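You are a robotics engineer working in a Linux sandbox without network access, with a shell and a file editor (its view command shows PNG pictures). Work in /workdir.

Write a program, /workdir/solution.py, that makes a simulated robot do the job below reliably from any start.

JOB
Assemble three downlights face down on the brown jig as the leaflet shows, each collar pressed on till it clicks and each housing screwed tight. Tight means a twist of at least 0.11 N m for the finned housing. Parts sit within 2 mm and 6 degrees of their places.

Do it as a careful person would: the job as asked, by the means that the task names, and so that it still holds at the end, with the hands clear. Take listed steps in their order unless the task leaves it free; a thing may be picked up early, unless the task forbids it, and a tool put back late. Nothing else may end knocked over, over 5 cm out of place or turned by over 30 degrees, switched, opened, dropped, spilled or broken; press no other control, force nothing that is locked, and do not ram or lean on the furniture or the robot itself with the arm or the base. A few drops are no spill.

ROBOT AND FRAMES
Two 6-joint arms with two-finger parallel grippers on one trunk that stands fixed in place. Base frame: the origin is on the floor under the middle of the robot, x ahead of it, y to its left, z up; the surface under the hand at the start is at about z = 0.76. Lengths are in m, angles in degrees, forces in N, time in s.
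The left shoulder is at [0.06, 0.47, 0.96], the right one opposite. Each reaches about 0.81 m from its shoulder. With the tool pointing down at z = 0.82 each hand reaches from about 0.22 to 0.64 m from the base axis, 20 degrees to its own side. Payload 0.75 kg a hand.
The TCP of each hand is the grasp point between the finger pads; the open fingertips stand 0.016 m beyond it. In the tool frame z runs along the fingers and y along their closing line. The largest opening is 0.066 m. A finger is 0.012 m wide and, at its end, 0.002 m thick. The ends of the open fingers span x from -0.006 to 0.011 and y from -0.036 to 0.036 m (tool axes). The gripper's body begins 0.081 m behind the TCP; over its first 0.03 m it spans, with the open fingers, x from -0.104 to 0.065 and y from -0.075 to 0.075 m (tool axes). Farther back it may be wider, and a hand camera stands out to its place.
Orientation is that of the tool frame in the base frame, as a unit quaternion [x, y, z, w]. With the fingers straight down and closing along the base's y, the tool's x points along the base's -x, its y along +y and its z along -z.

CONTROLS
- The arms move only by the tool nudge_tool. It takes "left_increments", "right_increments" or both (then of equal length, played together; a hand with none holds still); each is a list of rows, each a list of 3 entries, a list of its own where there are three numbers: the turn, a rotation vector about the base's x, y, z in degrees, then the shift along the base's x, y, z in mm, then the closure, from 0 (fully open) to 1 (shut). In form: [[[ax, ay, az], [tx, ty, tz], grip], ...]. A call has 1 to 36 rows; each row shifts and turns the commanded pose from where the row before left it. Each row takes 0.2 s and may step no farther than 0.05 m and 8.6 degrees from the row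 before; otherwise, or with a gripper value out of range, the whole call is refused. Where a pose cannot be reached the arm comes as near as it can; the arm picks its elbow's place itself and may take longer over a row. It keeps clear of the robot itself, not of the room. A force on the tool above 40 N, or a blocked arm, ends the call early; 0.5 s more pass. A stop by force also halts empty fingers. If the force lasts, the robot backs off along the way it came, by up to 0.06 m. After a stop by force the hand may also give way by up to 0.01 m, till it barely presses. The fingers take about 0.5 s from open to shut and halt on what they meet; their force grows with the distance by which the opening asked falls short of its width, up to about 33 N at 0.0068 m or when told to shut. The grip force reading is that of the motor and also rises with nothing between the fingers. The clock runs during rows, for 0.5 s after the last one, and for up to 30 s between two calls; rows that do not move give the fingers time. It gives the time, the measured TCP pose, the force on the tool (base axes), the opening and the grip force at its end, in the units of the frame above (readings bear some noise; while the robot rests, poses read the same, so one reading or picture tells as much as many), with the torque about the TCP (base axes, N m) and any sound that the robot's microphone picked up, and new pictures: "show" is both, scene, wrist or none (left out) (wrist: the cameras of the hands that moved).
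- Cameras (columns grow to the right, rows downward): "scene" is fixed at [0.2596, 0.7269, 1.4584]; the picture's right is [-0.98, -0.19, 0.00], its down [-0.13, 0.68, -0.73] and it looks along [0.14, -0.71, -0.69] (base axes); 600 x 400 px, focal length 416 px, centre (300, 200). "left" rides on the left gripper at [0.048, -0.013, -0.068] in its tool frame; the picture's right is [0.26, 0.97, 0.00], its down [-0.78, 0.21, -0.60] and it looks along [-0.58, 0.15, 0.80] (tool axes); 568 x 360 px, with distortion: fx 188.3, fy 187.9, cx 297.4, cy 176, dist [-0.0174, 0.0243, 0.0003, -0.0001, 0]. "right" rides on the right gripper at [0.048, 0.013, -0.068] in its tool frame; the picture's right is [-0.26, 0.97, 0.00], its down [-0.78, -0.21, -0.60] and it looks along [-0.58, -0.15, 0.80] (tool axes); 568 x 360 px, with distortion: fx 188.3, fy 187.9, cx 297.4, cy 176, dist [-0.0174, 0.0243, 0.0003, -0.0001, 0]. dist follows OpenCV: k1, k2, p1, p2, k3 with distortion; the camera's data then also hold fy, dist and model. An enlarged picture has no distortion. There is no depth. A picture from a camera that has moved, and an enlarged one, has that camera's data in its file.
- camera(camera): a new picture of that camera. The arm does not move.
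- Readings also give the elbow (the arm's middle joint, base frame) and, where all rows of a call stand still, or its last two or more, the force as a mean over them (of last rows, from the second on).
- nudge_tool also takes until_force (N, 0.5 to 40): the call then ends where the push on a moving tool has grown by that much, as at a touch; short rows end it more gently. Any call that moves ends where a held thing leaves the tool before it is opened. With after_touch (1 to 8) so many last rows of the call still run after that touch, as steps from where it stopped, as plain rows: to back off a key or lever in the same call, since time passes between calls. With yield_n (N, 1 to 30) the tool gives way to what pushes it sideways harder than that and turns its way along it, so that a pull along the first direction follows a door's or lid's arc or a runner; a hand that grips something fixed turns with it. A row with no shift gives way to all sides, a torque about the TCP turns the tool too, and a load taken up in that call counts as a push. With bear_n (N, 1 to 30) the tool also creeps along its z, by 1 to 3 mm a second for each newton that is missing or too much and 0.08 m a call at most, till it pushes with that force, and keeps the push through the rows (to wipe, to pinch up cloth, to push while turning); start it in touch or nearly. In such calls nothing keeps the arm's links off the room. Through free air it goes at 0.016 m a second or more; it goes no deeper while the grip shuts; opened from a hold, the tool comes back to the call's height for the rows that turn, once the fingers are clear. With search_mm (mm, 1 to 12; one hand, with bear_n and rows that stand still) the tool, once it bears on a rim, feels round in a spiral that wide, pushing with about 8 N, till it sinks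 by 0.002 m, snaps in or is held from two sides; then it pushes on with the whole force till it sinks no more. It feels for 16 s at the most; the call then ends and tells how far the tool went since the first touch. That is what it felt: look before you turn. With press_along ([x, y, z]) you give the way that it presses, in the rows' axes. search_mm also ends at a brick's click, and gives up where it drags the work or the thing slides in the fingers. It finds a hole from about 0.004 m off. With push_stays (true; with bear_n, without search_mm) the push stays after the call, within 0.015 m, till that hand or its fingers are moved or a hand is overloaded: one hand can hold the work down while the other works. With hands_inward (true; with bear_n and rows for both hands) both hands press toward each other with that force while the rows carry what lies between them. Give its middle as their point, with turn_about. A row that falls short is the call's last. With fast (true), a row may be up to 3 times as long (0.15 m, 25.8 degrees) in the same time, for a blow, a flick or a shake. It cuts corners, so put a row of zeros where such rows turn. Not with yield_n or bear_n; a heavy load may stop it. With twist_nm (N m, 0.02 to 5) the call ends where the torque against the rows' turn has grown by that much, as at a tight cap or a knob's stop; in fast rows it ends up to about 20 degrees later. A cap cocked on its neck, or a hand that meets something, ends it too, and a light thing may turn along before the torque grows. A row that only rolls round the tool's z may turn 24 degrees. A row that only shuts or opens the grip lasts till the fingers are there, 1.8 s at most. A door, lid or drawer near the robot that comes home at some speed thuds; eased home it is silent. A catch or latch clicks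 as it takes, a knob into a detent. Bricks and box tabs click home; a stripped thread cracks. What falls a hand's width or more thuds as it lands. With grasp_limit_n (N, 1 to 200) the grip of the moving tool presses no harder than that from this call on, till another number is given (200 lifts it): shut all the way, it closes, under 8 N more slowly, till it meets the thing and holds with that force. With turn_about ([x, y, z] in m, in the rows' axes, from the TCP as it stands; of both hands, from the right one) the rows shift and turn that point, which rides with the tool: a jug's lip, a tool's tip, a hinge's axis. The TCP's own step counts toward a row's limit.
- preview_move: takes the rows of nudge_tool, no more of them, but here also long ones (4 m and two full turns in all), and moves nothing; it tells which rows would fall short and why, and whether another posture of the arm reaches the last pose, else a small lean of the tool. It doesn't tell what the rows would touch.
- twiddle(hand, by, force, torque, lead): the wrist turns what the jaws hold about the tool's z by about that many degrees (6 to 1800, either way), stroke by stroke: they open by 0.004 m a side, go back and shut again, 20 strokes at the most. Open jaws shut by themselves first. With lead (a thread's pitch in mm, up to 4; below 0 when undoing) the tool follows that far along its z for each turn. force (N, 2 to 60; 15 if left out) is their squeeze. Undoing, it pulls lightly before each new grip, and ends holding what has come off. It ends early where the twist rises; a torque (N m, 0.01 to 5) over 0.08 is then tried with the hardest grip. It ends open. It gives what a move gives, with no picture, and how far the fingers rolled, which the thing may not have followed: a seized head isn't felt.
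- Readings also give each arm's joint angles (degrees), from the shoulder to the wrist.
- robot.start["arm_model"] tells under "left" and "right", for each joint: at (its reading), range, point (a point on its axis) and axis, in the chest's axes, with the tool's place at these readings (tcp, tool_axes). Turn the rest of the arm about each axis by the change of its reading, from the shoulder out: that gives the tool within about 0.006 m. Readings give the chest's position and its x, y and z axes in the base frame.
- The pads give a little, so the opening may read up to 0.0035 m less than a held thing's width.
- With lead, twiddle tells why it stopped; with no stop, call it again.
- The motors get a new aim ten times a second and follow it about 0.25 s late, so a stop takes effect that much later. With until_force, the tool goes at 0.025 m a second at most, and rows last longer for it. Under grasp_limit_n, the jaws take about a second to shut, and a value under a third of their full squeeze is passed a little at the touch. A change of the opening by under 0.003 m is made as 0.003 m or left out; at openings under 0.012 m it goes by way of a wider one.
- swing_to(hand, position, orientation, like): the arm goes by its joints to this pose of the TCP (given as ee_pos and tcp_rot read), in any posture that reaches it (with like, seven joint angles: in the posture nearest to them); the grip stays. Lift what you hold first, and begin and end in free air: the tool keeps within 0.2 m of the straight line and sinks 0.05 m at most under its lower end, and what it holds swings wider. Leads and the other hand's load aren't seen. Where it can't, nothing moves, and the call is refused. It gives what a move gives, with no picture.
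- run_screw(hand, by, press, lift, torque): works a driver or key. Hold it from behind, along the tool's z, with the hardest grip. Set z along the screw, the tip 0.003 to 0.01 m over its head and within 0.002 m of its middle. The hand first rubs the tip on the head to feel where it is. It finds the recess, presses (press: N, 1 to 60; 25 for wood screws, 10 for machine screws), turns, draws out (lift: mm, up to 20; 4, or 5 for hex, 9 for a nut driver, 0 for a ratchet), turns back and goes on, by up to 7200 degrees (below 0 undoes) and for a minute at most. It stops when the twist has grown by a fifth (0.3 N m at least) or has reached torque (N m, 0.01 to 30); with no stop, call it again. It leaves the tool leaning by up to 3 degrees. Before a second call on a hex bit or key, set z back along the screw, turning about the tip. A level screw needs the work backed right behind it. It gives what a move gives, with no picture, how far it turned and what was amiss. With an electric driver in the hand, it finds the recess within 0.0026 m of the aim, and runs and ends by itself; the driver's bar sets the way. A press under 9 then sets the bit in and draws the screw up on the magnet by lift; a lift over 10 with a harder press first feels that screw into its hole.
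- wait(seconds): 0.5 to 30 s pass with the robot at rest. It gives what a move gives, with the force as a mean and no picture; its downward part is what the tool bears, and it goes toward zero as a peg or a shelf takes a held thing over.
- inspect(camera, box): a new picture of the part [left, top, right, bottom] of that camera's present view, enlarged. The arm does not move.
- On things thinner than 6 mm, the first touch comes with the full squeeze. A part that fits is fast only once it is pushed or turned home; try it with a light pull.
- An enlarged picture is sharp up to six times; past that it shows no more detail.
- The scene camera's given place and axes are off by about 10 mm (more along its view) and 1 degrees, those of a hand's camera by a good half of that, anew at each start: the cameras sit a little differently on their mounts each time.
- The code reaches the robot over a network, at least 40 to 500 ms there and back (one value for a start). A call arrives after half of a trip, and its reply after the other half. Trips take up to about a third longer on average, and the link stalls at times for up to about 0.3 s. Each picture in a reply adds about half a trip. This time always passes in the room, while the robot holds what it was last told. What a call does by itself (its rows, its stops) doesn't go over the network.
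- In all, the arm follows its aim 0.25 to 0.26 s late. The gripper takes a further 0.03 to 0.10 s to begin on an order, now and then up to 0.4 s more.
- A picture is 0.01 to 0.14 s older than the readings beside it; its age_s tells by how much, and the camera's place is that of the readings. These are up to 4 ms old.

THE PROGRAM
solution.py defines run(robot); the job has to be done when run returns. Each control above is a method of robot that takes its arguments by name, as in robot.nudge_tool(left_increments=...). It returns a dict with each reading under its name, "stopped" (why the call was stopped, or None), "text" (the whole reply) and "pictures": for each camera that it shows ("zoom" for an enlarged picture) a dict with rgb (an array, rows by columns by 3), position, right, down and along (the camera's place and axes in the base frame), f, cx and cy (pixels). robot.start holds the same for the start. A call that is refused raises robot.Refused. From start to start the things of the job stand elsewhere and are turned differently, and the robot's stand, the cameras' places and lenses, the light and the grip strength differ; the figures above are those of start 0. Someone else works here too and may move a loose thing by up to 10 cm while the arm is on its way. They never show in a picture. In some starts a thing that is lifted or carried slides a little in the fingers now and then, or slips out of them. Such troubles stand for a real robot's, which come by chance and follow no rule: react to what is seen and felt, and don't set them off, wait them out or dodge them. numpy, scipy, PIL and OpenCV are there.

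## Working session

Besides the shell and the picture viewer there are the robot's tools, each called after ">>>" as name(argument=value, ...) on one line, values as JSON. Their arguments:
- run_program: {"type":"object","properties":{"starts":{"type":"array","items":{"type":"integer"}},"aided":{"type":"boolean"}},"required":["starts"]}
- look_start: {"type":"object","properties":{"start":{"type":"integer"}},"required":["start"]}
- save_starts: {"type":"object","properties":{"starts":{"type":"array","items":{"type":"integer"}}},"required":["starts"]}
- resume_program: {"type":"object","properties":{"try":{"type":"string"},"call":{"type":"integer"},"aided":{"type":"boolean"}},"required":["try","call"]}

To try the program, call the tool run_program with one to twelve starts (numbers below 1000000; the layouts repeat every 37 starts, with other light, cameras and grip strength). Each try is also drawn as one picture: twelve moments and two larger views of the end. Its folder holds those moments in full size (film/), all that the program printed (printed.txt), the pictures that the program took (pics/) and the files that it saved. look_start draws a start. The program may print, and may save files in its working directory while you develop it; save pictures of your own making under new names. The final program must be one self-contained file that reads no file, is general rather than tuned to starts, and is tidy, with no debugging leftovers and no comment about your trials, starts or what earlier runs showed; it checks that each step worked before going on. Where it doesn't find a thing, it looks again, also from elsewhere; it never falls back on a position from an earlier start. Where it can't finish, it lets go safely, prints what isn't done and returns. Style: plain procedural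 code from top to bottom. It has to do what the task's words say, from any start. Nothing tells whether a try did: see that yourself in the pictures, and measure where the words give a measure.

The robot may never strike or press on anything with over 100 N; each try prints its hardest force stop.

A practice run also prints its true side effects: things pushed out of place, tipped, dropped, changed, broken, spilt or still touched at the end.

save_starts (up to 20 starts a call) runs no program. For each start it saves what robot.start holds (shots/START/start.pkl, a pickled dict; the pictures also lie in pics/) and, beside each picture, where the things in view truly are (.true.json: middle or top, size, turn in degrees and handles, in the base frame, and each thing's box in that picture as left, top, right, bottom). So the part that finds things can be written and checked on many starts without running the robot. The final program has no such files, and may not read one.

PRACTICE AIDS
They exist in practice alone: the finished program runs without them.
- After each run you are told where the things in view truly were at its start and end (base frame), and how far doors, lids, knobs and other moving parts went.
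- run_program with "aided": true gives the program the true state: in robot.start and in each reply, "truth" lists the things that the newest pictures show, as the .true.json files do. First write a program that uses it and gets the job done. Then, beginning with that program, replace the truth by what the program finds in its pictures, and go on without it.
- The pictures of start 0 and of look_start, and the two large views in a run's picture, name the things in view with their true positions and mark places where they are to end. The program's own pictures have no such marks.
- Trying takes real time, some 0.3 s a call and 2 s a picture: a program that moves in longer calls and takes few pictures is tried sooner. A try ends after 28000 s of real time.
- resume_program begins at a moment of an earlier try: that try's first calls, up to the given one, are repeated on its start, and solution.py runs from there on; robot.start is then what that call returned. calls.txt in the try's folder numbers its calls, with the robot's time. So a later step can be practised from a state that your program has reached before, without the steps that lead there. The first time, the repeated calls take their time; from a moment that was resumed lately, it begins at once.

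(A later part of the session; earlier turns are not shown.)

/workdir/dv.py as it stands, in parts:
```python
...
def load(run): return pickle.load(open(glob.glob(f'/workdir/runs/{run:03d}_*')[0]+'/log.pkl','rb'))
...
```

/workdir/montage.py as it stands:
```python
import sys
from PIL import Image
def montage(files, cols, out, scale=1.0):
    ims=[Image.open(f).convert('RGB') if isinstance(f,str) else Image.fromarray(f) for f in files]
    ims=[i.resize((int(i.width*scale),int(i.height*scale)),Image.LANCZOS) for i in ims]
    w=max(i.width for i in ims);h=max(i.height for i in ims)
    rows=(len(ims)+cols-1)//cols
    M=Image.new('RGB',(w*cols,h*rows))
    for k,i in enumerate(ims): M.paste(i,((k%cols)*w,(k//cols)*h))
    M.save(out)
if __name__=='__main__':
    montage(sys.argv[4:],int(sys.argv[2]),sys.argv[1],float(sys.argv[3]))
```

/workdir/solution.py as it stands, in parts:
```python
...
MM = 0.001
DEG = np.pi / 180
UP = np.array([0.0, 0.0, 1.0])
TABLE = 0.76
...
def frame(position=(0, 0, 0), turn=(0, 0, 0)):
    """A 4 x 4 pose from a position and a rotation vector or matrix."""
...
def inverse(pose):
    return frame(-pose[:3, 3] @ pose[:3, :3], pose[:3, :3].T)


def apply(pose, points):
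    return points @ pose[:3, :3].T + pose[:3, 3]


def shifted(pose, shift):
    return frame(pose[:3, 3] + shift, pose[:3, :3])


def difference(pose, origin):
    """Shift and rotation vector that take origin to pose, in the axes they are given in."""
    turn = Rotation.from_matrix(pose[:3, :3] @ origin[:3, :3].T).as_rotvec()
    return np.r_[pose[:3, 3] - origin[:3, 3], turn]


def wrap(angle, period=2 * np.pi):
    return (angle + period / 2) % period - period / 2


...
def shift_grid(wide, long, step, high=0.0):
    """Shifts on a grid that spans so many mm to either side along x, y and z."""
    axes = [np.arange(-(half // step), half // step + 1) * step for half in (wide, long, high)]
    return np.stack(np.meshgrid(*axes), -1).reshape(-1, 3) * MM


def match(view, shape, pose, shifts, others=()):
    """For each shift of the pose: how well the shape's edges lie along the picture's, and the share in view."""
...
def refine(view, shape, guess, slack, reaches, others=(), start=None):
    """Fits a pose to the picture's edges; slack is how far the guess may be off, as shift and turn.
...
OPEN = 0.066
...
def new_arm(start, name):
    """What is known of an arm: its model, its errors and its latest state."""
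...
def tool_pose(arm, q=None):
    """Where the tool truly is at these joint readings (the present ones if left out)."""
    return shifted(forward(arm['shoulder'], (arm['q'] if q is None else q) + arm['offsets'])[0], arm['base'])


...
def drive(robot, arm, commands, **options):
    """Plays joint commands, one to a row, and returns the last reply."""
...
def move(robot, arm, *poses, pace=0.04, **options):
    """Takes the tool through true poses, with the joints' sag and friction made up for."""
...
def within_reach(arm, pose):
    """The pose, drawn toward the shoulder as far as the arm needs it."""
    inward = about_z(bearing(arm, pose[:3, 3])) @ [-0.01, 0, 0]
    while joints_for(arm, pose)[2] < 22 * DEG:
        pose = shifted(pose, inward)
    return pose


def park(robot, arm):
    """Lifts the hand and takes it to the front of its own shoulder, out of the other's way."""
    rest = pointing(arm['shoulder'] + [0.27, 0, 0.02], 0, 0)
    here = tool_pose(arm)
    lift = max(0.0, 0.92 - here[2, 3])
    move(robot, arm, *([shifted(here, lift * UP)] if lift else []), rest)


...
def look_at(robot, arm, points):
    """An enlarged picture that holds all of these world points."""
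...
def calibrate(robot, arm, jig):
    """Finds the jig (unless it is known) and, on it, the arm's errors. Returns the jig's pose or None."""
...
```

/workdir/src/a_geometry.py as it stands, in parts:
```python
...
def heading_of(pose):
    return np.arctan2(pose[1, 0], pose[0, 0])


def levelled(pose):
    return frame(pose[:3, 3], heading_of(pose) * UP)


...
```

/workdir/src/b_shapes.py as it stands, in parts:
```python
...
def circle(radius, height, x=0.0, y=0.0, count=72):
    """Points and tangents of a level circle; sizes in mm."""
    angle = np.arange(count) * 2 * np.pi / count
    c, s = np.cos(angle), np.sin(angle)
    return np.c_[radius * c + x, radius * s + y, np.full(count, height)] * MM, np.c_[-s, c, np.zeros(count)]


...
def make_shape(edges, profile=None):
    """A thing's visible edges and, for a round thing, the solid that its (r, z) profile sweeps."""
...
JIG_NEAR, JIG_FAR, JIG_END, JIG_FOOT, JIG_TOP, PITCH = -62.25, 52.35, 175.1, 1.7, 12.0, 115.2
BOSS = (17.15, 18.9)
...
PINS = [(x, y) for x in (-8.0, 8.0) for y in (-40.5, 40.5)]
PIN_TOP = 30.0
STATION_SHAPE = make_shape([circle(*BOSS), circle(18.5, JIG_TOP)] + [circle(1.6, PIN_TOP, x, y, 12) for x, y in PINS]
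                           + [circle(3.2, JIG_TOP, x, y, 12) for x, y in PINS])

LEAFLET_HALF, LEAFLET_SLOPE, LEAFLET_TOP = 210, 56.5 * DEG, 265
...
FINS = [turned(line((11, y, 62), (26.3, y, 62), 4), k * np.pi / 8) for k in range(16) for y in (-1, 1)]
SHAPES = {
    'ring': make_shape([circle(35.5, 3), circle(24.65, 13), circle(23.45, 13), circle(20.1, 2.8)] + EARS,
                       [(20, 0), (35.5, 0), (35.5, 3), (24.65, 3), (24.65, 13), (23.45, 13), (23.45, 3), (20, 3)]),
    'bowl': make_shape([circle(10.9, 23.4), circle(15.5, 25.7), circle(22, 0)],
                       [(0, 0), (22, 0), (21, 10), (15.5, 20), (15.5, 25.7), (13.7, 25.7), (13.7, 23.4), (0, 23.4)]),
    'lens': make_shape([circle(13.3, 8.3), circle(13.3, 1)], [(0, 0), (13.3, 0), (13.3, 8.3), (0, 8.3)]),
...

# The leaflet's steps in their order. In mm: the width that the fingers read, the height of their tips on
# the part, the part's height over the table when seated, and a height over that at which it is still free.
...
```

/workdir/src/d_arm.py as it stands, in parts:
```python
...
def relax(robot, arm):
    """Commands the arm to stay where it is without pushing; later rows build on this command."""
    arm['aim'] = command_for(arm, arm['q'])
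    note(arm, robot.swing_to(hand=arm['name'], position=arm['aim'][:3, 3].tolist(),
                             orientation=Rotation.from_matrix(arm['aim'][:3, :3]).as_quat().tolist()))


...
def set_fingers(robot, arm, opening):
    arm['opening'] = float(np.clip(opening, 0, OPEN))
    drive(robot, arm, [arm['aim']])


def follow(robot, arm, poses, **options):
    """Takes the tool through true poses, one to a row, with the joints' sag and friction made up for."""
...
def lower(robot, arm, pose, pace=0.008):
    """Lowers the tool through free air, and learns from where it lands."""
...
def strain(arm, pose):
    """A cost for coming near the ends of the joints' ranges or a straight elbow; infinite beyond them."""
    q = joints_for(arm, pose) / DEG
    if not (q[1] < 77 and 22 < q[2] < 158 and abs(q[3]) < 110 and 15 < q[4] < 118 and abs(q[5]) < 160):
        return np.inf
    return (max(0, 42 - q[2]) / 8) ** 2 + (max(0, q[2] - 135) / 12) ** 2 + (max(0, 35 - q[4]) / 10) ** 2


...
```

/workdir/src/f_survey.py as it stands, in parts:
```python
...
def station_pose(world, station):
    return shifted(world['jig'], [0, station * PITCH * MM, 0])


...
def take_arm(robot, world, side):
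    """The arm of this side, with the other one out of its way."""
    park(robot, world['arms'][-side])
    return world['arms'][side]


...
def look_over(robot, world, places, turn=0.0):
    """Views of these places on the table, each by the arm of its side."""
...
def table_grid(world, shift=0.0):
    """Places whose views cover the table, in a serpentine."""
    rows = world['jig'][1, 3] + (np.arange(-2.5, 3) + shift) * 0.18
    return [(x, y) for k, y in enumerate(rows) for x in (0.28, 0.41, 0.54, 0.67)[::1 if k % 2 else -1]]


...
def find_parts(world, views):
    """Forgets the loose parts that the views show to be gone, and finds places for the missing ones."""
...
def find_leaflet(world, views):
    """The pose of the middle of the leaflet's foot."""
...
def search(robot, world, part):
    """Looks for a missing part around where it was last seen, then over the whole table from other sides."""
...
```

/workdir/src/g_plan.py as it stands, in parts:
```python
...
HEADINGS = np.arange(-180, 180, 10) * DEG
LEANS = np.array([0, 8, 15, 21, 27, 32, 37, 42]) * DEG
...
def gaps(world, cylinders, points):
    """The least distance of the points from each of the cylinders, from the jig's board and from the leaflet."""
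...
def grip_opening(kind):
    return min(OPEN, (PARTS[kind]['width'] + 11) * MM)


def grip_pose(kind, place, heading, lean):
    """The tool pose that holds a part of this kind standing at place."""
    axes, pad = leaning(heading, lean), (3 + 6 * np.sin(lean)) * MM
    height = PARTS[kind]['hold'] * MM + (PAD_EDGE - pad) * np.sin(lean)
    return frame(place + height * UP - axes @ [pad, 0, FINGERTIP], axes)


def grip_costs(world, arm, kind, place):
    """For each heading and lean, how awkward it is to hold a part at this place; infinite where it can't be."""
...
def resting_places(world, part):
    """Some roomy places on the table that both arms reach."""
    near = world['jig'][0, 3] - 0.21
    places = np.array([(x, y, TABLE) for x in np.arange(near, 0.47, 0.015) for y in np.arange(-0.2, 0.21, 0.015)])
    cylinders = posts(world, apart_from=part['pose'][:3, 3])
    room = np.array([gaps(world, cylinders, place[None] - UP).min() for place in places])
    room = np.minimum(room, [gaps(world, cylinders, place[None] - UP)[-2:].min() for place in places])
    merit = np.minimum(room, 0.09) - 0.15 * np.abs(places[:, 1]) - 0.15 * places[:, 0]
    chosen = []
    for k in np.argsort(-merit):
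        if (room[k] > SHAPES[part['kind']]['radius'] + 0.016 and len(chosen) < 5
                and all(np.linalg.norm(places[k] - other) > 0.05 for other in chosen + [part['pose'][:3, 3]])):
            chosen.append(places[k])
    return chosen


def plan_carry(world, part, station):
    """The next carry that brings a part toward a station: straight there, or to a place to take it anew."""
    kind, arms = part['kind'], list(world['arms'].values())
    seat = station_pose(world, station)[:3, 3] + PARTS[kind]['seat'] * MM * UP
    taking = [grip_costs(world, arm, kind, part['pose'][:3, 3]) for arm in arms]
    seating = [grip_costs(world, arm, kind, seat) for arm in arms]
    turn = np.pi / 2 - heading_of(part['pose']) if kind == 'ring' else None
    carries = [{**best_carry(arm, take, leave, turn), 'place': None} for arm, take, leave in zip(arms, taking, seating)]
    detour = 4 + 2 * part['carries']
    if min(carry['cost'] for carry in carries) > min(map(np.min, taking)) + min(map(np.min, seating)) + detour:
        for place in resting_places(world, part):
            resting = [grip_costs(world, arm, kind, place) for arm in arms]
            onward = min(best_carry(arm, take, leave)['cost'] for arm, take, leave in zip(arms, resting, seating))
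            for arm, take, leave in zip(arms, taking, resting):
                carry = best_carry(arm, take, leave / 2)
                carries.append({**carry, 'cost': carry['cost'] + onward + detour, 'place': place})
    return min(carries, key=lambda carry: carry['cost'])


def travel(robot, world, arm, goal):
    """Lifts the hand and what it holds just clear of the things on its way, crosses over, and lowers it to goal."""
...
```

```bash
cd /workdir; python3 - <<'E'
p='/workdir/src/b_shapes.py'; s=open(p).read()
i=s.index("# The leaflet's steps")
s=s[:i]+'''# The leaflet's steps in their order. In mm: the width that the fingers read, the height of their tips on the
# part, how high the part comes to rest over the foot of its base, and how far above that it is still free.
PARTS = {
    'ring': {'width': 48.5, 'hold': 4.5, 'base': 'jig', 'rise': 12.0, 'free': 21},
    'bowl': {'width': 30.5, 'hold': 19.0, 'base': 'ring', 'rise': 2.8, 'free': 14},
    'lens': {'width': 25.4, 'hold': 3.5, 'base': 'bowl', 'rise': 24.0, 'free': 7},
    'collar': {'width': 36.1, 'hold': 6.0, 'base': 'bowl', 'rise': 20.2, 'free': 17},
    'led': {'width': 28.9, 'hold': 3.0, 'base': 'collar', 'rise': 18.2, 'free': 8},
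    'housing': {'width': 52.0, 'hold': 42.0, 'base': 'ring', 'rise': 7.0, 'free': 12}}


'''
s=s.replace('''STATION_SHAPE = make_shape([circle(*BOSS), circle(18.5, JIG_TOP)] + [circle(1.6, PIN_TOP, x, y, 12) for x, y in PINS]
                           + [circle(3.2, JIG_TOP, x, y, 12) for x, y in PINS])
''','')
s=s.replace("SHAPES = {\n","""SHAPES = {
    'jig': make_shape([circle(*BOSS), circle(18.5, JIG_TOP)] + [circle(1.6, PIN_TOP, x, y, 12) for x, y in PINS]
                      + [circle(3.2, JIG_TOP, x, y, 12) for x, y in PINS], [(0, 12), (18.5, 12), BOSS, (0, BOSS[1])]),
""")
open(p,'w').write(s)
p='/workdir/src/g_plan.py'; s=open(p).read()
s=s.replace("seat = station_pose(world, station)[:3, 3] + PARTS[kind]['seat'] * MM * UP","seat = stack_at(world, station)[PARTS[kind]['base']][:3, 3] + PARTS[kind]['rise'] * MM * UP")
s=s.replace('''def plan_carry(''','''def stack_at(world, station):
    """The poses of the jig and of the parts at a station, by their kinds."""
    stack = {part['kind']: part['pose'] for part in world['parts'] if part['station'] == station}
    return {'jig': station_pose(world, station), **stack}


def plan_carry(''')
s=s.replace('''    room = np.array([gaps(world, cylinders, place[None] - UP).min() for place in places])
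    room = np.minimum(room, [gaps(world, cylinders, place[None] - UP)[-2:].min() for place in places])
''','''    cylinders[:, 2] = np.inf
    room = np.array([gaps(world, cylinders, place[None]).min() for place in places])
''')
open(p,'w').write(s)
E
cat > src/h_handle.py <<'E'
# ---------------------------------------------------------------- taking parts and setting them down

LYING = np.array([3 * MM, 3 * MM, 1.5 * MM, 0.6 * DEG, 0.6 * DEG, 4 * DEG])
HELD = np.array([1.5 * MM, 1.5 * MM, 1.5 * MM, 2 * DEG, 2 * DEG, 3 * DEG])


def outline(kind, pose, margin):
    """Points around a part, this many mm clear of it."""
    radius = max(SHAPES[kind]['radius'], np.abs(SHAPES[kind]['points'][:, :2]).max()) / MM + margin
    return apply(pose, np.vstack([circle(radius, z, count=12)[0] for z in (0, SHAPES[kind]['top'] / MM)]))


def locate(view, kind, guess, slack, others=()):
    """Searches a view for a part in the neighbourhood of a guess, and fits its pose."""
    shape, camera = SHAPES[kind], view['camera']
    pixel = np.linalg.norm(guess[:3, 3] - camera[:3, 3]) / view['f'] / MM
    reach = 3 * slack[0] / MM
    shifts = np.vstack([shift_grid(reach, reach, 2 * pixel) + [0, 0, depth * reach * MM] for depth in (-0.6, -0.3, 0, 0.3, 0.6)])
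    shifts = shifts @ camera[:3, :3].T
    doubt = 0.01 * ((shifts / slack[:3]) ** 2).sum(1)
    starts = []
    for turn in np.arange(-11.25, 11, 2.25) * DEG if kind == 'housing' else [0]:
        turned_guess = guess @ frame(turn=turn * UP)
        scores = match(view, shape, turned_guess, shifts, others)[0] - doubt
        starts.append((scores.max(), turned_guess, shifts[scores.argmax()]))
    _, guess, shift = max(starts, key=lambda start: start[0])
    fit = refine(view, shape, guess, slack, (6, 4, 2.5, 1.5), others, shifted(guess, shift))
    LOG.append(('locate', TAG[0], kind, view, guess, slack, [p for _, p in others], fit))  #dev
    print('    ', TAG[0], kind, round(fit['share'], 2), difference(fit['pose'], guess) / np.repeat([MM, DEG], 3))  #dev
    return fit


def lose(part):
    part['last seen'], part['pose'] = part['pose'][:3, 3], None


def rise_clear(robot, arm, part):
    """Lifts the open fingers from around a part till they are well above it."""
    height = SHAPES[part['kind']]['top'] + (14 - PARTS[part['kind']]['hold']) * MM
    move(robot, arm, within_reach(arm, shifted(tool_pose(arm), height * UP)), pace=0.012)


def let_go(robot, arm):
    """Takes the push off what is held, opens the fingers and lifts them clear."""
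    part = arm['load']
    relax(robot, arm)
    part['pose'], arm['load'] = levelled(tool_pose(arm) @ arm['held']), None
    set_fingers(robot, arm, grip_opening(part['kind']) - 2 * MM)
    rise_clear(robot, arm, part)


def is_gripped(arm, kind):
    return abs(arm['width'] / MM - PARTS[kind]['width']) < 3


def fetch(robot, world, part, carry):
    """Looks closely at a part and grips it, if it still is where the carry was planned from; tells whether it did."""
    arm, kind, planned = carry['arm'], part['kind'], part['pose']
    over = SHAPES[kind]['top'] - PARTS[kind]['hold'] * MM

    def above(height):
        return shifted(grip_pose(kind, part['pose'][:3, 3], carry['heading'], carry['lean']), height * UP)

    arm['opening'] = grip_opening(kind)
    travel(robot, world, arm, above(over + 0.025))
    for height in (over + 0.005, 0):
        TAG[0] = 'fetch'  #dev
        fit = locate(look_at(robot, arm, outline(kind, part['pose'], 12)), kind, part['pose'], LYING)
        if fit['share'] < 0.35:
            lose(part)
            return False
        part['pose'] = levelled(fit['pose'])
        change = difference(part['pose'], planned)
        if np.linalg.norm(change[:2]) > 0.007 or (kind == 'ring' and abs(change[5]) > 7 * DEG):
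            return False
        lower(robot, arm, above(height), pace=0.006)
    set_fingers(robot, arm, (PARTS[kind]['width'] - 10) * MM)
    print('   width', arm['width'], difference(tool_pose(arm), above(0)) / np.repeat([MM, DEG], 3))  #dev
    arm['load'], arm['held'] = part, inverse(tool_pose(arm)) @ part['pose']
    if not is_gripped(arm, kind):
        let_go(robot, arm)
        return False
    foot = apply(arm['held'], PARTS[kind]['hold'] * MM * UP)
    arm['held'] = shifted(arm['held'], [0, -foot[1], 0])
    part['last seen'], part['pose'] = part['pose'][:3, 3], None
    return True


def still_held(robot, arm):
    """Whether the part is still in the fingers; if it isn't, it is marked as missing around the hand."""
    part = arm['load']
    if not is_gripped(arm, part['kind']):
        part['last seen'], arm['load'] = tool_pose(arm)[:3, 3], None
        print('   LOST', part['kind'], arm['width'])  #dev
    return arm['load'] is not None


def sight_held(robot, arm, also=np.zeros((0, 3))):
    """Looks how the part sits in the fingers, and returns the view, which also holds the given points."""
    kind, guess = arm['load']['kind'], tool_pose(arm) @ arm['held']
    view = look_at(robot, arm, np.vstack([outline(kind, guess, 5), also]))
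    TAG[0] = 'held'  #dev
    fit = locate(view, kind, guess, HELD)
    if fit['share'] > 0.35:
        arm['held'] = inverse(view['tool']) @ fit['pose']
    return view


def facing(arm, place, heading):
    """The pose of the held part that stands level at place while the tool has this heading."""
    closing = inverse(arm['held'])[:2, 1]
    return frame(place, (heading + np.pi / 2 - np.arctan2(closing[1], closing[0])) * UP)


def holding(arm, pose, height=0.0):
    """The tool pose that holds the part this high above a pose."""
    return shifted(pose @ inverse(arm['held']), height * UP)


def set_down(robot, world, carry):
    """Puts the held part on the table."""
    arm = carry['arm']
    travel(robot, world, arm, holding(arm, facing(arm, carry['place'], carry['end heading']), 0.012))
    if still_held(robot, arm):
        sight_held(robot, arm)
        move(robot, arm, holding(arm, facing(arm, carry['place'], carry['end heading']), -0.002), pace=0.003)
    if still_held(robot, arm):
        let_go(robot, arm)


def sight_seat(robot, world, arm, station, heading):
    """Looks at the held part and at its base, and returns the pose in which the part is seated."""
    kind, stack = arm['load']['kind'], stack_at(world, station)
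    base = PARTS[kind]['base']
    view = sight_held(robot, arm, outline(base, stack[base], 5))
    others = [(SHAPES[name], pose) for name, pose in stack.items() if name != base]
    TAG[0] = 'base'  #dev
    fit = locate(view, base, stack[base], LYING * [0.6, 0.6, 1, 1, 1, 0.5], others + [(SHAPES[kind], view['tool'] @ arm['held'])])
    return seat_on(arm, fit['pose'] if fit['share'] > 0.3 else stack[base], heading)


def seat_on(arm, base, heading):
    """The pose in which the held part is seated on a base, for a tool of about this heading."""
    kind = arm['load']['kind']
    seat = facing(arm, base[:3, 3] + PARTS[kind]['rise'] * MM * UP, heading)
    if kind == 'ring':
        seat = seat @ frame(turn=wrap(heading_of(base) + np.pi / 2 - heading_of(seat), np.pi) * UP)
    return seat


def offset_from(arm, seat):
    """How far the held part is from its seat, sideways and in height."""
    offset = (tool_pose(arm) @ arm['held'])[:3, 3] - seat[:3, 3]
    return np.linalg.norm(offset[:2]), offset[2]


def insert(robot, world, carry, station):
    """Brings the held part onto its seat at a station; tells whether it got there."""
    arm, heading = carry['arm'], carry['end heading']
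    kind = arm['load']['kind']
    free = PARTS[kind]['free'] * MM
    seat = seat_on(arm, stack_at(world, station)[PARTS[kind]['base']], heading)
    travel(robot, world, arm, holding(arm, seat, (0.05 if kind == 'housing' else free + 0.012)))
    for attempt in range(4):
        for aim in range(2):
            if not still_held(robot, arm):
                return False
            seat = sight_seat(robot, world, arm, station, heading)
            print('   aim', (tool_pose(arm) @ arm['held'] - seat)[:3, 3] / MM)  #dev
            if aim == 0:
                lower(robot, arm, holding(arm, seat, free), pace=0.005)
        move(robot, arm, holding(arm, seat, -0.002), pace=0.002)
        print('   down', (tool_pose(arm) @ arm['held'] - seat)[:3, 3] / MM)  #dev
        seat = sight_seat(robot, world, arm, station, heading)
        print('   seen', (tool_pose(arm) @ arm['held'] - seat)[:3, 3] / MM, TRUTH(seat))  #dev
        if offset_from(arm, seat)[1] < 0.0022:
            return True
        move(robot, arm, shifted(tool_pose(arm), (free + 0.008 - offset_from(arm, seat)[1]) * UP), pace=0.005)
    return True


def press_home(robot, arm):
    """Presses the held collar down till it clicks; tells whether it did."""
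    for force in (20, 26, 30):
        reply = drive(robot, arm, [arm['aim']] * 10, bear_n=force, press_along=[0, 0, -1])
        print('   press', force, [l for l in reply['text'].split('\n') if 'heard' in l], (tool_pose(arm) @ arm['held'])[:3, 3])  #dev
        if 'snap' in reply['text'] or 'click' in reply['text']:
            return True
    return False


def sight_seated(robot, world, arm, part, station):
    """Looks at a part that was let go at a station; returns its offset from its seat."""
    kind, stack = part['kind'], stack_at(world, station)
    base = PARTS[kind]['base']
    view = look_at(robot, arm, np.vstack([outline(kind, part['pose'], 6), outline(base, stack[base], 6)]))
    TAG[0] = 'after'  #dev
    fit = locate(view, kind, part['pose'], HELD)
    others = [(SHAPES[name], pose) for name, pose in {**stack, kind: fit['pose']}.items() if name != base]
    TAG[0] = 'afterbase'  #dev
    below = locate(view, base, stack[base], LYING * [0.6, 0.6, 1, 1, 1, 0.5], others)
    part['pose'] = levelled(fit['pose'])
    print('   after', (fit['pose'] - below['pose'])[:3, 3] / MM - [0, 0, PARTS[kind]['rise']], fit['pose'][:2, 2] / DEG, TRUTH(fit['pose']))  #dev


def plan_strokes(world, part):
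    """The arm, lean and headings from first to last that turn a housing farthest without strain."""
    best = {'merit': -np.inf}
    for arm in world['arms'].values():
        costs = grip_costs(world, arm, 'housing', part['pose'][:3, 3])
        for column, lean in enumerate(LEANS):
            for first in range(len(HEADINGS)):
                for count in range(3, 13):
                    merit = 14 * np.log(count) - costs[first - np.arange(count + 1), column].max()
                    if merit > best['merit']:
                        best = {'merit': merit, 'arm': arm, 'lean': lean, 'first': HEADINGS[first], 'stroke': count * 10 * DEG}
    return best


def screw_tight(robot, world, part):
    """Turns a housing clockwise, stroke by stroke, till it is tight; tells whether it is."""
    plan = plan_strokes(world, part)
    print('   strokes', plan['arm']['name'], plan['lean'] / DEG, plan['first'] / DEG, plan['stroke'] / DEG)  #dev
    arm = take_arm(robot, world, plan['arm']['side'])
    place, total, stops = part['pose'][:3, 3].copy(), 0.0, 0

    def arc(start, end, step):
        shares = np.linspace(0, 1, 2 + int(abs(end - start) / step))[1:]
        return [grip_pose('housing', place, start + (end - start) * share, plan['lean']) for share in shares]

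    arm['opening'] = OPEN
    travel(robot, world, arm, shifted(grip_pose('housing', place, plan['first'], plan['lean']), 0.035 * UP))
    place = locate(look_at(robot, arm, outline('housing', part['pose'], 8)), 'housing', part['pose'], LYING)['pose'][:3, 3]
    top = place[2]
    lower(robot, arm, grip_pose('housing', place, plan['first'], plan['lean']))
    while stops < 2 and total < 1800 * DEG:
        set_fingers(robot, arm, 0.04)
        before = tool_pose(arm)
        reply = follow(robot, arm, arc(plan['first'], plan['first'] - plan['stroke'], 5 * DEG), twist_nm=0.2)
        turn = -difference(tool_pose(arm), before)[5]
        print('   stroke', round(turn / DEG), round(total / DEG), arm['width'], reply[arm['name'] + '_ft_torque'], reply[arm['name'] + '_contact_force'], TRUTH(part['pose']))  #dev
        total, stops = total + turn, stops + 1 if reply['stopped'] else 0
        place[2] = top - min(4 * MM, total / (2 * np.pi) * 1.5 * MM)
        relax(robot, arm)
        set_fingers(robot, arm, OPEN)
        follow(robot, arm, arc(plan['first'] - turn, plan['first'], 7 * DEG))
    rise_clear(robot, arm, part)
    return stops == 2


E
cat > src/i_run.py <<'E'
# ---------------------------------------------------------------- the job

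def fit_one(robot, world, kind, stations):
    """Fits one part of a kind at one of these stations; returns that station, or None if it didn't work out."""
    loose = [part for part in world['parts'] if part['kind'] == kind and part['station'] is None]
    for _ in range(12):
        if all(part['pose'] is None for part in loose) and not search(robot, world, loose[0]):
            return None
        plans = [(plan_carry(world, part, station), part, station)
                 for part in loose if part['pose'] is not None for station in stations]
        carry, part, station = min(plans, key=lambda plan: plan[0]['cost'])
        print(kind, station, part['pose'][:3, 3], carry['arm']['name'], round(carry['cost'], 1), carry['heading'] / DEG, carry['end heading'] / DEG, carry['lean'] / DEG, carry['place'], CLOCK())  #dev
        if not np.isfinite(carry['cost']):
            return None
        arm = take_arm(robot, world, carry['arm']['side'])
        if not fetch(robot, world, part, carry):
            continue
        part['carries'] += 1
        if carry['place'] is not None:
            set_down(robot, world, carry)
            continue
        if not insert(robot, world, carry, station):
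            continue
        if kind == 'collar':
            press_home(robot, arm)
        let_go(robot, arm)
        sight_seated(robot, world, arm, part, station)
        part['station'] = station
        if kind == 'housing':
            screw_tight(robot, world, part)
        return station
    return None


def assemble(robot, world):
    arms = world['arms']
    for arm in arms.values():
        relax(robot, arm)
    for side in (1, -1):
        world['jig'] = calibrate(robot, take_arm(robot, world, side), world['jig'])
        if world['jig'] is None:
            return
    views = look_over(robot, world, table_grid(world))
    LOG.append(('survey', views, world['jig'], {k: dict(a) for k, a in arms.items()}))  #dev
    world['leaflet'] = find_leaflet(world, views)
    find_parts(world, views)
    for kind in PARTS:
        stations = [0, 1, -1]
        while stations:
            station = fit_one(robot, world, kind, stations[:1] if kind == 'housing' else stations)
            if station is None:
                return
            stations.remove(station)


def run(robot):
    robot = Spy(robot)  #dev
    middle = np.array([0.45, 0.0, TABLE])
    world = {'arms': {1: new_arm(robot.start, 'left'), -1: new_arm(robot.start, 'right')}, 'jig': None,
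             'parts': [{'kind': kind, 'pose': None, 'last seen': middle, 'station': None, 'carries': 0}
                       for kind in PARTS for _ in range(3)]}
    WORLD.append(world)  #dev
    try:
        assemble(robot, world)
        for arm in world['arms'].values():
            park(robot, arm)
    finally:  #dev
        save()  #dev
E
cat > dbg.py <<'E'

import pickle,time
LOG=[]; TAG=['']; WORLD=[]; LAST={}
np.set_printoptions(precision=2,suppress=True,linewidth=200)
def slim(x,memo):
    if isinstance(x,dict):
        if id(x) not in memo:
            memo[id(x)]={}; memo[id(x)].update({k:slim(v,memo) for k,v in x.items() if k not in('image','directions','solid')})
        return memo[id(x)]
    if isinstance(x,(list,tuple)): return [slim(v,memo) for v in x]
    return x
def save(): pickle.dump(slim(LOG+[('world',WORLD[0])],{}),open('log.pkl','wb'))
class Spy:
    def __init__(s,r): s.r=r; s.start=r.start; s.Refused=r.Refused; LAST['robot']=r; LAST['n']=0
    def __getattr__(s,n):
        def f(**k):
            r=getattr(s.r,n)(**k); LAST['n']+=1
            if 'clock' in r: LAST['clock']=r['clock']
            if n=='inspect' and 'truth' in r: LOG.append(('truth',r['truth']))
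            if 'truth' in r: LAST['truth']=r['truth']
            for l in r.get('text','').split('\n'):
                if l.startswith('heard'): print('   HEARD',l)
            return r
        return f
def CLOCK(): return f"t={LAST.get('clock')} call={LAST['n']} cpu={time.process_time():.0f}"
def TRUTH(pose):
    if 'truth' not in LAST: return ''
    T=LAST['truth']; T=T['things'] if isinstance(T,dict) else T
    b=np.mean([a['base'] for a in WORLD[0]['arms'].values()],0); p=pose[:3,3]-b
    return ' '.join(f"{t['name'].split()[-1][:3]}({t['centre'][0]*1e3:.0f},{t['centre'][1]*1e3:.0f},{t['foot_top_z'][0]*1e3-760:.0f}-{t['foot_top_z'][1]*1e3-760:.0f},t{t['tilt']}"+(f",y{t['yaw']:.0f})" if t['name'][0] in 'tf' else ')') for t in sorted(T,key=lambda t:t['centre'][2]) if np.hypot(t['centre'][0]-p[0],t['centre'][1]-p[1])<0.03)
E
cat > build.sh <<'E'
#!/bin/bash
cd /workdir
if [ "$1" = final ]; then cat src/*.py | grep -v '#dev$' > solution.py; else cat src/*.py dbg.py > solution.py; fi
python3 -m py_compile solution.py && wc -l solution.py
E
chmod +x build.sh; ./build.sh
cat > p2.py <<'E'
from dv import *
import time
for s in (9,10,11,8,19,4,13,14,16):
    world=pickle.load(open(f'world{s}.pkl','rb'))
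    for a in world['arms'].values(): a['load']=None
    t=time.time(); out=[]
    seats=dict(ring=12,bowl=14.8,lens=39,collar=33.3,led=51.5,housing=15)
    for kind in PARTS:
        loose=[p for p in world['parts'] if p['kind']==kind]; stations=[0,1,-1]; o=kind[:3]+':'
        while stations:
            ok=[p for p in loose if p['pose'] is not None and p['station'] is None]
            if not ok:
                part=[p for p in loose if p['station'] is None][0]; st=stations[0]
            else:
                plans=[(plan_carry(world,p,st),p,st) for p in ok for st in (stations[:1] if kind=='housing' else stations)]
                c,part,st=min(plans,key=lambda p:p[0]['cost'])
                o+=f" {c['arm']['name'][0]}{c['cost']:.0f}/{c['lean']/DEG:.0f}"+('>' if c['place'] is not None else '')
                if c['place'] is not None:
                    part['pose']=frame(c['place'],UP*(heading_of(part['pose'])+c['end heading']-c['heading'])); part['carries']+=1
                    if part['carries']<4: continue
            part['station']=st; stations.remove(st); part['pose']=frame(station_pose(world,st)[:3,3]+seats[kind]*MM*UP,UP*np.pi/2)
            if kind=='housing':
                pl=plan_strokes(world,part); o+=f" [{pl['arm']['name'][0]} {pl['lean']/DEG:.0f} {pl['stroke']/DEG:.0f}]"
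        out.append(o)
    print(s,round(time.time()-t),world['jig'][:2,3],' | '.join(out))
E
python3 p2.py
```

```text
1327 solution.py
9 14 [ 0.459 -0.029] rin: l2/0 l6/21 l7/0> r2/0 | bow: l0/0 r2/15 l3/21 | len: r0/0 r2/8 r9/32 | col: r0/0 r1/8 r8/8> l0/0 | led: r0/0 l0/8 r2/8 | hou: r1/8 [r 21 120] r4/0> l0/0 [l 0 120] r0/8 [r 0 120]
10 10 [0.486 0.081] rin: l3/0 l3/8 | bow: l0/0 l0/8 l5/0> r1/8 | len: l0/0 l0/8 r1/8 | col: r1/8 r4/0> l0/0 | led: r1/8 r5/8> l0/0 linf/0 | hou: r4/0> l0/8 [l 8 120] r8/27> l0/0 [l 0 120] [r 21 120]
11 15 [0.473 0.061] rin: l3/0 l3/0 | bow: l0/0 l0/0 l4/0> r0/8 | len: l0/0 l0/0 l4/21 | col: r1/8 r5/0> l0/0 r13/42 | led: l0/0 r1/8 r4/0> l0/0 | hou: r4/0> l0/0 [l 0 120] r4/0> l0/0 [l 0 120] r7/32 [r 15 120]
8 11 [ 0.452 -0.237] rin: r4/8 l6/0> r2/0 l6/0> r3/0 | bow: r3/21 l5/8> r0/0 r6/27 | len: r0/0 r0/0 r1/0 | col: r0/0 r0/0 r0/8 | led: r0/0 r0/0 r1/0 | hou: r0/0 [r 0 120] r0/0 [r 0 120] r0/0 [r 0 120]
19 13 [0.48  0.023] rin: l2/0 l4/8 l7/0> r3/8 | bow: l0/0 l2/15 l4/0> r0/0 | len: l0/0 l2/15 | col: r0/0 l0/0 r3/21 | led: r0/0 l3/21 r6/15> l0/0 | hou: r3/21 [l 21 120] r4/0> l0/0 [l 0 120] r5/27 [r 0 120]
4 12 [ 0.474 -0.123] rin: r2/0 l5/21 l6/0> r2/0 | bow: l3/21 l4/0> r0/0 l4/0> r0/0 | len: r0/0 r0/0 l3/21 | col: r0/0 r0/0 r3/15 | led: r0/0 r0/0 r6/27 | hou: r0/0 [r 0 120] r2/15 [r 27 110] r0/0 [r 0 120]
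13 14 [ 0.516 -0.087] rin: l5/15 l7/8> r2/0 l8/8> r5/15 | bow: r0/8 l2/15 l5/0> r1/15 | len: r0/0 l2/15 r6/27 | col: r0/0 r1/15 r7/0> l2/15 | led: r0/0 r2/15 r8/32 | hou: r2/15 [r 21 120] r7/0> l3/21 [l 32 110] [r 0 120]
14 13 [ 0.477 -0.009] rin: l2/0 l6/0> r3/0 l7/21 | bow: r0/0 l0/0 l4/21 | len: r0/0 l0/0 r1/8 | col: r0/0 r1/8 r5/0> l0/0 | led: r0/0 r2/8 r13/32 | hou: r2/15 [r 21 120] r4/0> l0/0 [l 0 120] r8/32 [r 0 120]
16 14 [ 0.47  -0.031] rin: l2/0 l5/21 l6/0> r3/0 | bow: l0/0 l3/21 l5/0> r0/0 | len: l0/0 r0/0 linf/0 | col: r0/0 r1/15 r4/0> l0/0 | led: r0/0 l0/0 r3/15 | hou: r1/15 [r 21 120] r4/0> l0/0 [l 0 120] r5/27 [r 0 120]
```

```bash
cd /workdir; wc -l src/*; cat > p3.py <<'E'
from dv import *
for s,kind in ((10,'led'),(16,'lens')):
    world=pickle.load(open(f'world{s}.pkl','rb'))
    print(world['jig'][:3,3],world['leaflet'][:3,3],[a['base'] for a in world['arms'].values()])
    for p in world['parts']:
        if p['kind']==kind:
            pl=p['pose'][:3,3]
            print(s,pl,[ (a['name'],np.linalg.norm(pl[:2]-(a['shoulder']+a['base'])[:2]).round(3),grip_costs(world,a,kind,pl).min().round(1)) for a in world['arms'].values()])
            print('   ',[(q['kind'],((q['pose'][:2,3]-pl[:2])*1e3).round()) for q in world['parts'] if q['pose'] is not None and q is not p and np.linalg.norm(q['pose'][:2,3]-pl[:2])<0.15])
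E
python3 p3.py
```

```text
  101 src/a_geometry.py
  104 src/b_shapes.py
  132 src/c_vision.py
  222 src/d_arm.py
  123 src/e_calibration.py
  147 src/f_survey.py
  150 src/g_plan.py
  250 src/h_handle.py
   68 src/i_run.py
 1297 total
[0.486 0.081 0.76 ] [0.646 0.253 0.76 ] [array([ 0.014,  0.009, -0.001]), array([0.008, 0.005, 0.004])]
10 [ 0.332 -0.077  0.76 ] [('left', np.float64(0.612), np.float64(0.7)), ('right', np.float64(0.47), np.float64(0.0))]
    [('lens', array([ 0., 53.])), ('collar', array([66.,  5.]))]
10 [ 0.52  -0.112  0.76 ] [('left', np.float64(0.74), np.float64(inf)), ('right', np.float64(0.573), np.float64(0.8))]
    [('collar', array([-122.,   41.])), ('housing', array([96., 31.]))]
10 [0.634 0.002 0.76 ] [('left', np.float64(0.735), np.float64(inf)), ('right', np.float64(0.734), np.float64(inf))]
    [('housing', array([-18., -84.]))]
[ 0.47  -0.031  0.76 ] [0.618 0.195 0.76 ] [array([ 0.004, -0.008,  0.001]), array([ 0.007, -0.01 ,  0.001])]
16 [0.539 0.032 0.76 ] [('left', np.float64(0.641), np.float64(5.3)), ('right', np.float64(0.697), np.float64(inf))]
    []
16 [ 0.342 -0.082  0.76 ] [('left', np.float64(0.612), np.float64(0.7)), ('right', np.float64(0.483), np.float64(0.0))]
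    [('led', array([15., 76.])), ('housing', array([ -50., -132.]))]
16 [0.266 0.145 0.76 ] [('left', np.float64(0.376), np.float64(0.0)), ('right', np.float64(0.656), np.float64(2.3))]
    [('ring', array([ 21., 134.]))]
```

>>> run_program(starts=[14], aided=true)

```text
start 14: the program ran to its end; ended at 1233 s after 683 calls; force stops 1, the hardest at 43 N; side effects: none; picture: runs/031_start14/film.png
truly, at the start (base frame, m): trim ring middle [0.298, 0.217, 0.766], turned 32.0 degrees; small bowl middle [0.274, 0.045, 0.773], turned -67.0 degrees; spot lens middle [0.382, 0.31, 0.765], turned 126.0 degrees; led module middle [0.566, -0.288, 0.765], turned 162.0 degrees; trim ring middle [0.438, 0.209, 0.766], turned -2.0 degrees; small bowl middle [0.506, 0.491, 0.773], turned 131.0 degrees; led module middle [0.552, -0.022, 0.765], turned 47.0 degrees; trim ring middle [0.323, 0.43, 0.766], turned 147.0 degrees; small bowl middle [0.495, 0.394, 0.773], turned 10.0 degrees; led module middle [0.428, -0.303, 0.765], turned 88.0 degrees; small collar middle [0.364, -0.303, 0.771], turned -105.0 degrees; finned housing middle [0.331, -0.381, 0.791], turned 119.0 degrees; small collar middle [0.5, -0.265, 0.771], turned 58.0 degrees; finned housing middle [0.476, -0.367, 0.791], turned 170.0 degrees; small collar middle [0.344, -0.219, 0.771], turned 93.0 degrees; finned housing middle [0.724, -0.293, 0.791], turned -100.0 degrees
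truly, at the end (base frame, m): trim ring middle [0.47, -0.026, 0.778], turned 91.0 degrees; small bowl middle [0.47, -0.14, 0.788], turned -106.0 degrees; led module middle [0.469, -0.14, 0.817], turned -129.0 degrees; trim ring middle [0.47, -0.139, 0.778], turned -89.0 degrees; small bowl middle [0.47, -0.025, 0.788], turned 39.0 degrees; trim ring middle [0.47, 0.09, 0.778], turned 90.0 degrees; small bowl middle [0.47, 0.09, 0.788], turned -23.0 degrees; led module middle [0.503, 0.022, 0.777], turned 112.0 degrees; small collar middle [0.47, 0.09, 0.805], turned -57.0 degrees; finned housing middle [0.47, 0.09, 0.806], turned -1.0 degrees; small collar middle [0.47, -0.025, 0.807], turned 77.0 degrees; finned housing middle [0.47, -0.026, 0.806], turned 1.0 degrees; small collar middle [0.469, -0.14, 0.805], turned -6.0 degrees; finned housing middle [0.47, -0.139, 0.806], turned 13.0 degrees; wide downlight housing middle [0.659, 0.572, 0.777], turned -90.0 degrees
   after housing 0.8 [-0.36 -0.52  0.13  0.06 -0.51  0.01]
     afterbase ring 0.5 [ 0.59 -0.45  0.88 -0.04  0.01  0.29]
   after [-0.58 -0.08  0.49] [-0.51 -0.06] rin(470,-140,12-25,t0,y-90) bow(470,-140,15-41,t0) col(470,-140,34-57,t0) hou(470,-140,19-81,t0,y-110) mod(474,-136,56-66,t1)
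   strokes right 0.0 100.0 119.99999999999999
     afterbase housing 0.82 [-0.46 -0.23 -0.12  0.44 -0.14 -0.1 ]
   stroke 120 0 0.0534 [-0.12, 0.14, 0.02] [9.6, 8.3, -1.8] rin(470,-140,12-25,t0,y-91) bow(470,-139,15-41,t0) col(470,-139,34-57,t0) hou(470,-140,19-81,t0,y130) mod(475,-143,56-66,t0)
   stroke 120 120 0.0534 [0.13, -0.18, 0.08] [3.7, 3.5, 0.5] rin(470,-140,12-25,t0,y-91) bow(470,-140,15-41,t0) col(470,-140,34-57,t0) hou(470,-140,18-81,t0,y12) mod(465,-143,56-66,t2)
   stroke 119 239 0.0534 [-0.16, 0.13, 0.1] [9.9, 7.2, -0.4] rin(470,-141,12-25,t0,y-91) bow(470,-140,15-41,t0) col(470,-140,34-57,t0) hou(470,-141,18-80,t0,y-107) mod(469,-135,55-66,t2)
   stroke 119 359 0.0531 [0.07, 0.02, 0.05] [5.5, 4.8, -0.6] rin(470,-140,12-25,t0,y-91) bow(470,-140,15-41,t0) col(469,-140,34-57,t0) hou(470,-140,17-79,t0,y138) mod(469,-141,52-61,t0)
   stroke 120 478 0.0529 [0.12, -0.07, 0.05] [4.5, 2.6, -0.5] rin(470,-139,12-25,t0,y-91) bow(470,-140,15-41,t0) col(470,-139,34-57,t0) hou(470,-139,17-79,t0,y19) mod(469,-140,52-61,t0)
   stroke 120 598 0.0527 [-0.18, 0.16, 0.06] [10.1, 8.6, 0.4] rin(470,-140,12-25,t0,y-91) bow(470,-140,15-41,t0) col(470,-140,34-57,t0) hou(470,-140,16-78,t0,y-100) mod(469,-141,52-61,t0)
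   stroke 120 717 0.0529 [0.03, 0.05, 0.03] [7.9, 6.1, -0.1] rin(470,-140,12-25,t0,y-91) bow(470,-140,15-41,t0) col(470,-139,34-57,t0) hou(470,-140,16-78,t0,y140) mod(469,-140,52-62,t0)
   stroke 119 837 0.0529 [0.0, 0.09, 0.17] [7.9, 7.4, 0.2] rin(470,-139,12-25,t0,y-91) bow(470,-140,15-41,t0) col(470,-139,34-57,t0) hou(470,-139,15-77,t0,y22) mod(470,-140,52-61,t0)
   STOPPED stopped in row 4 (right hand): the torque grew by the amount asked; the commanded pose is now the measured one
   stroke 8 956 0.0524 [-0.05, 0.02, -0.15] [2.9, 2.5, 3.4] rin(470,-139,12-25,t0,y-89) bow(470,-140,15-41,t0) col(470,-139,34-57,t0) hou(470,-139,15-77,t0,y13) mod(469,-140,52-61,t0)
   STOPPED stopped in row 3 (right hand): the torque grew by the amount asked; the commanded pose is now the measured one
   stroke 4 964 0.0529 [-0.15, 0.24, -0.16] [4.5, 4.3, 3.4] rin(470,-139,12-25,t0,y-89) bow(470,-140,15-41,t0) col(469,-139,34-57,t0) hou(470,-139,15-77,t0,y13) mod(469,-140,52-61,t0)
```

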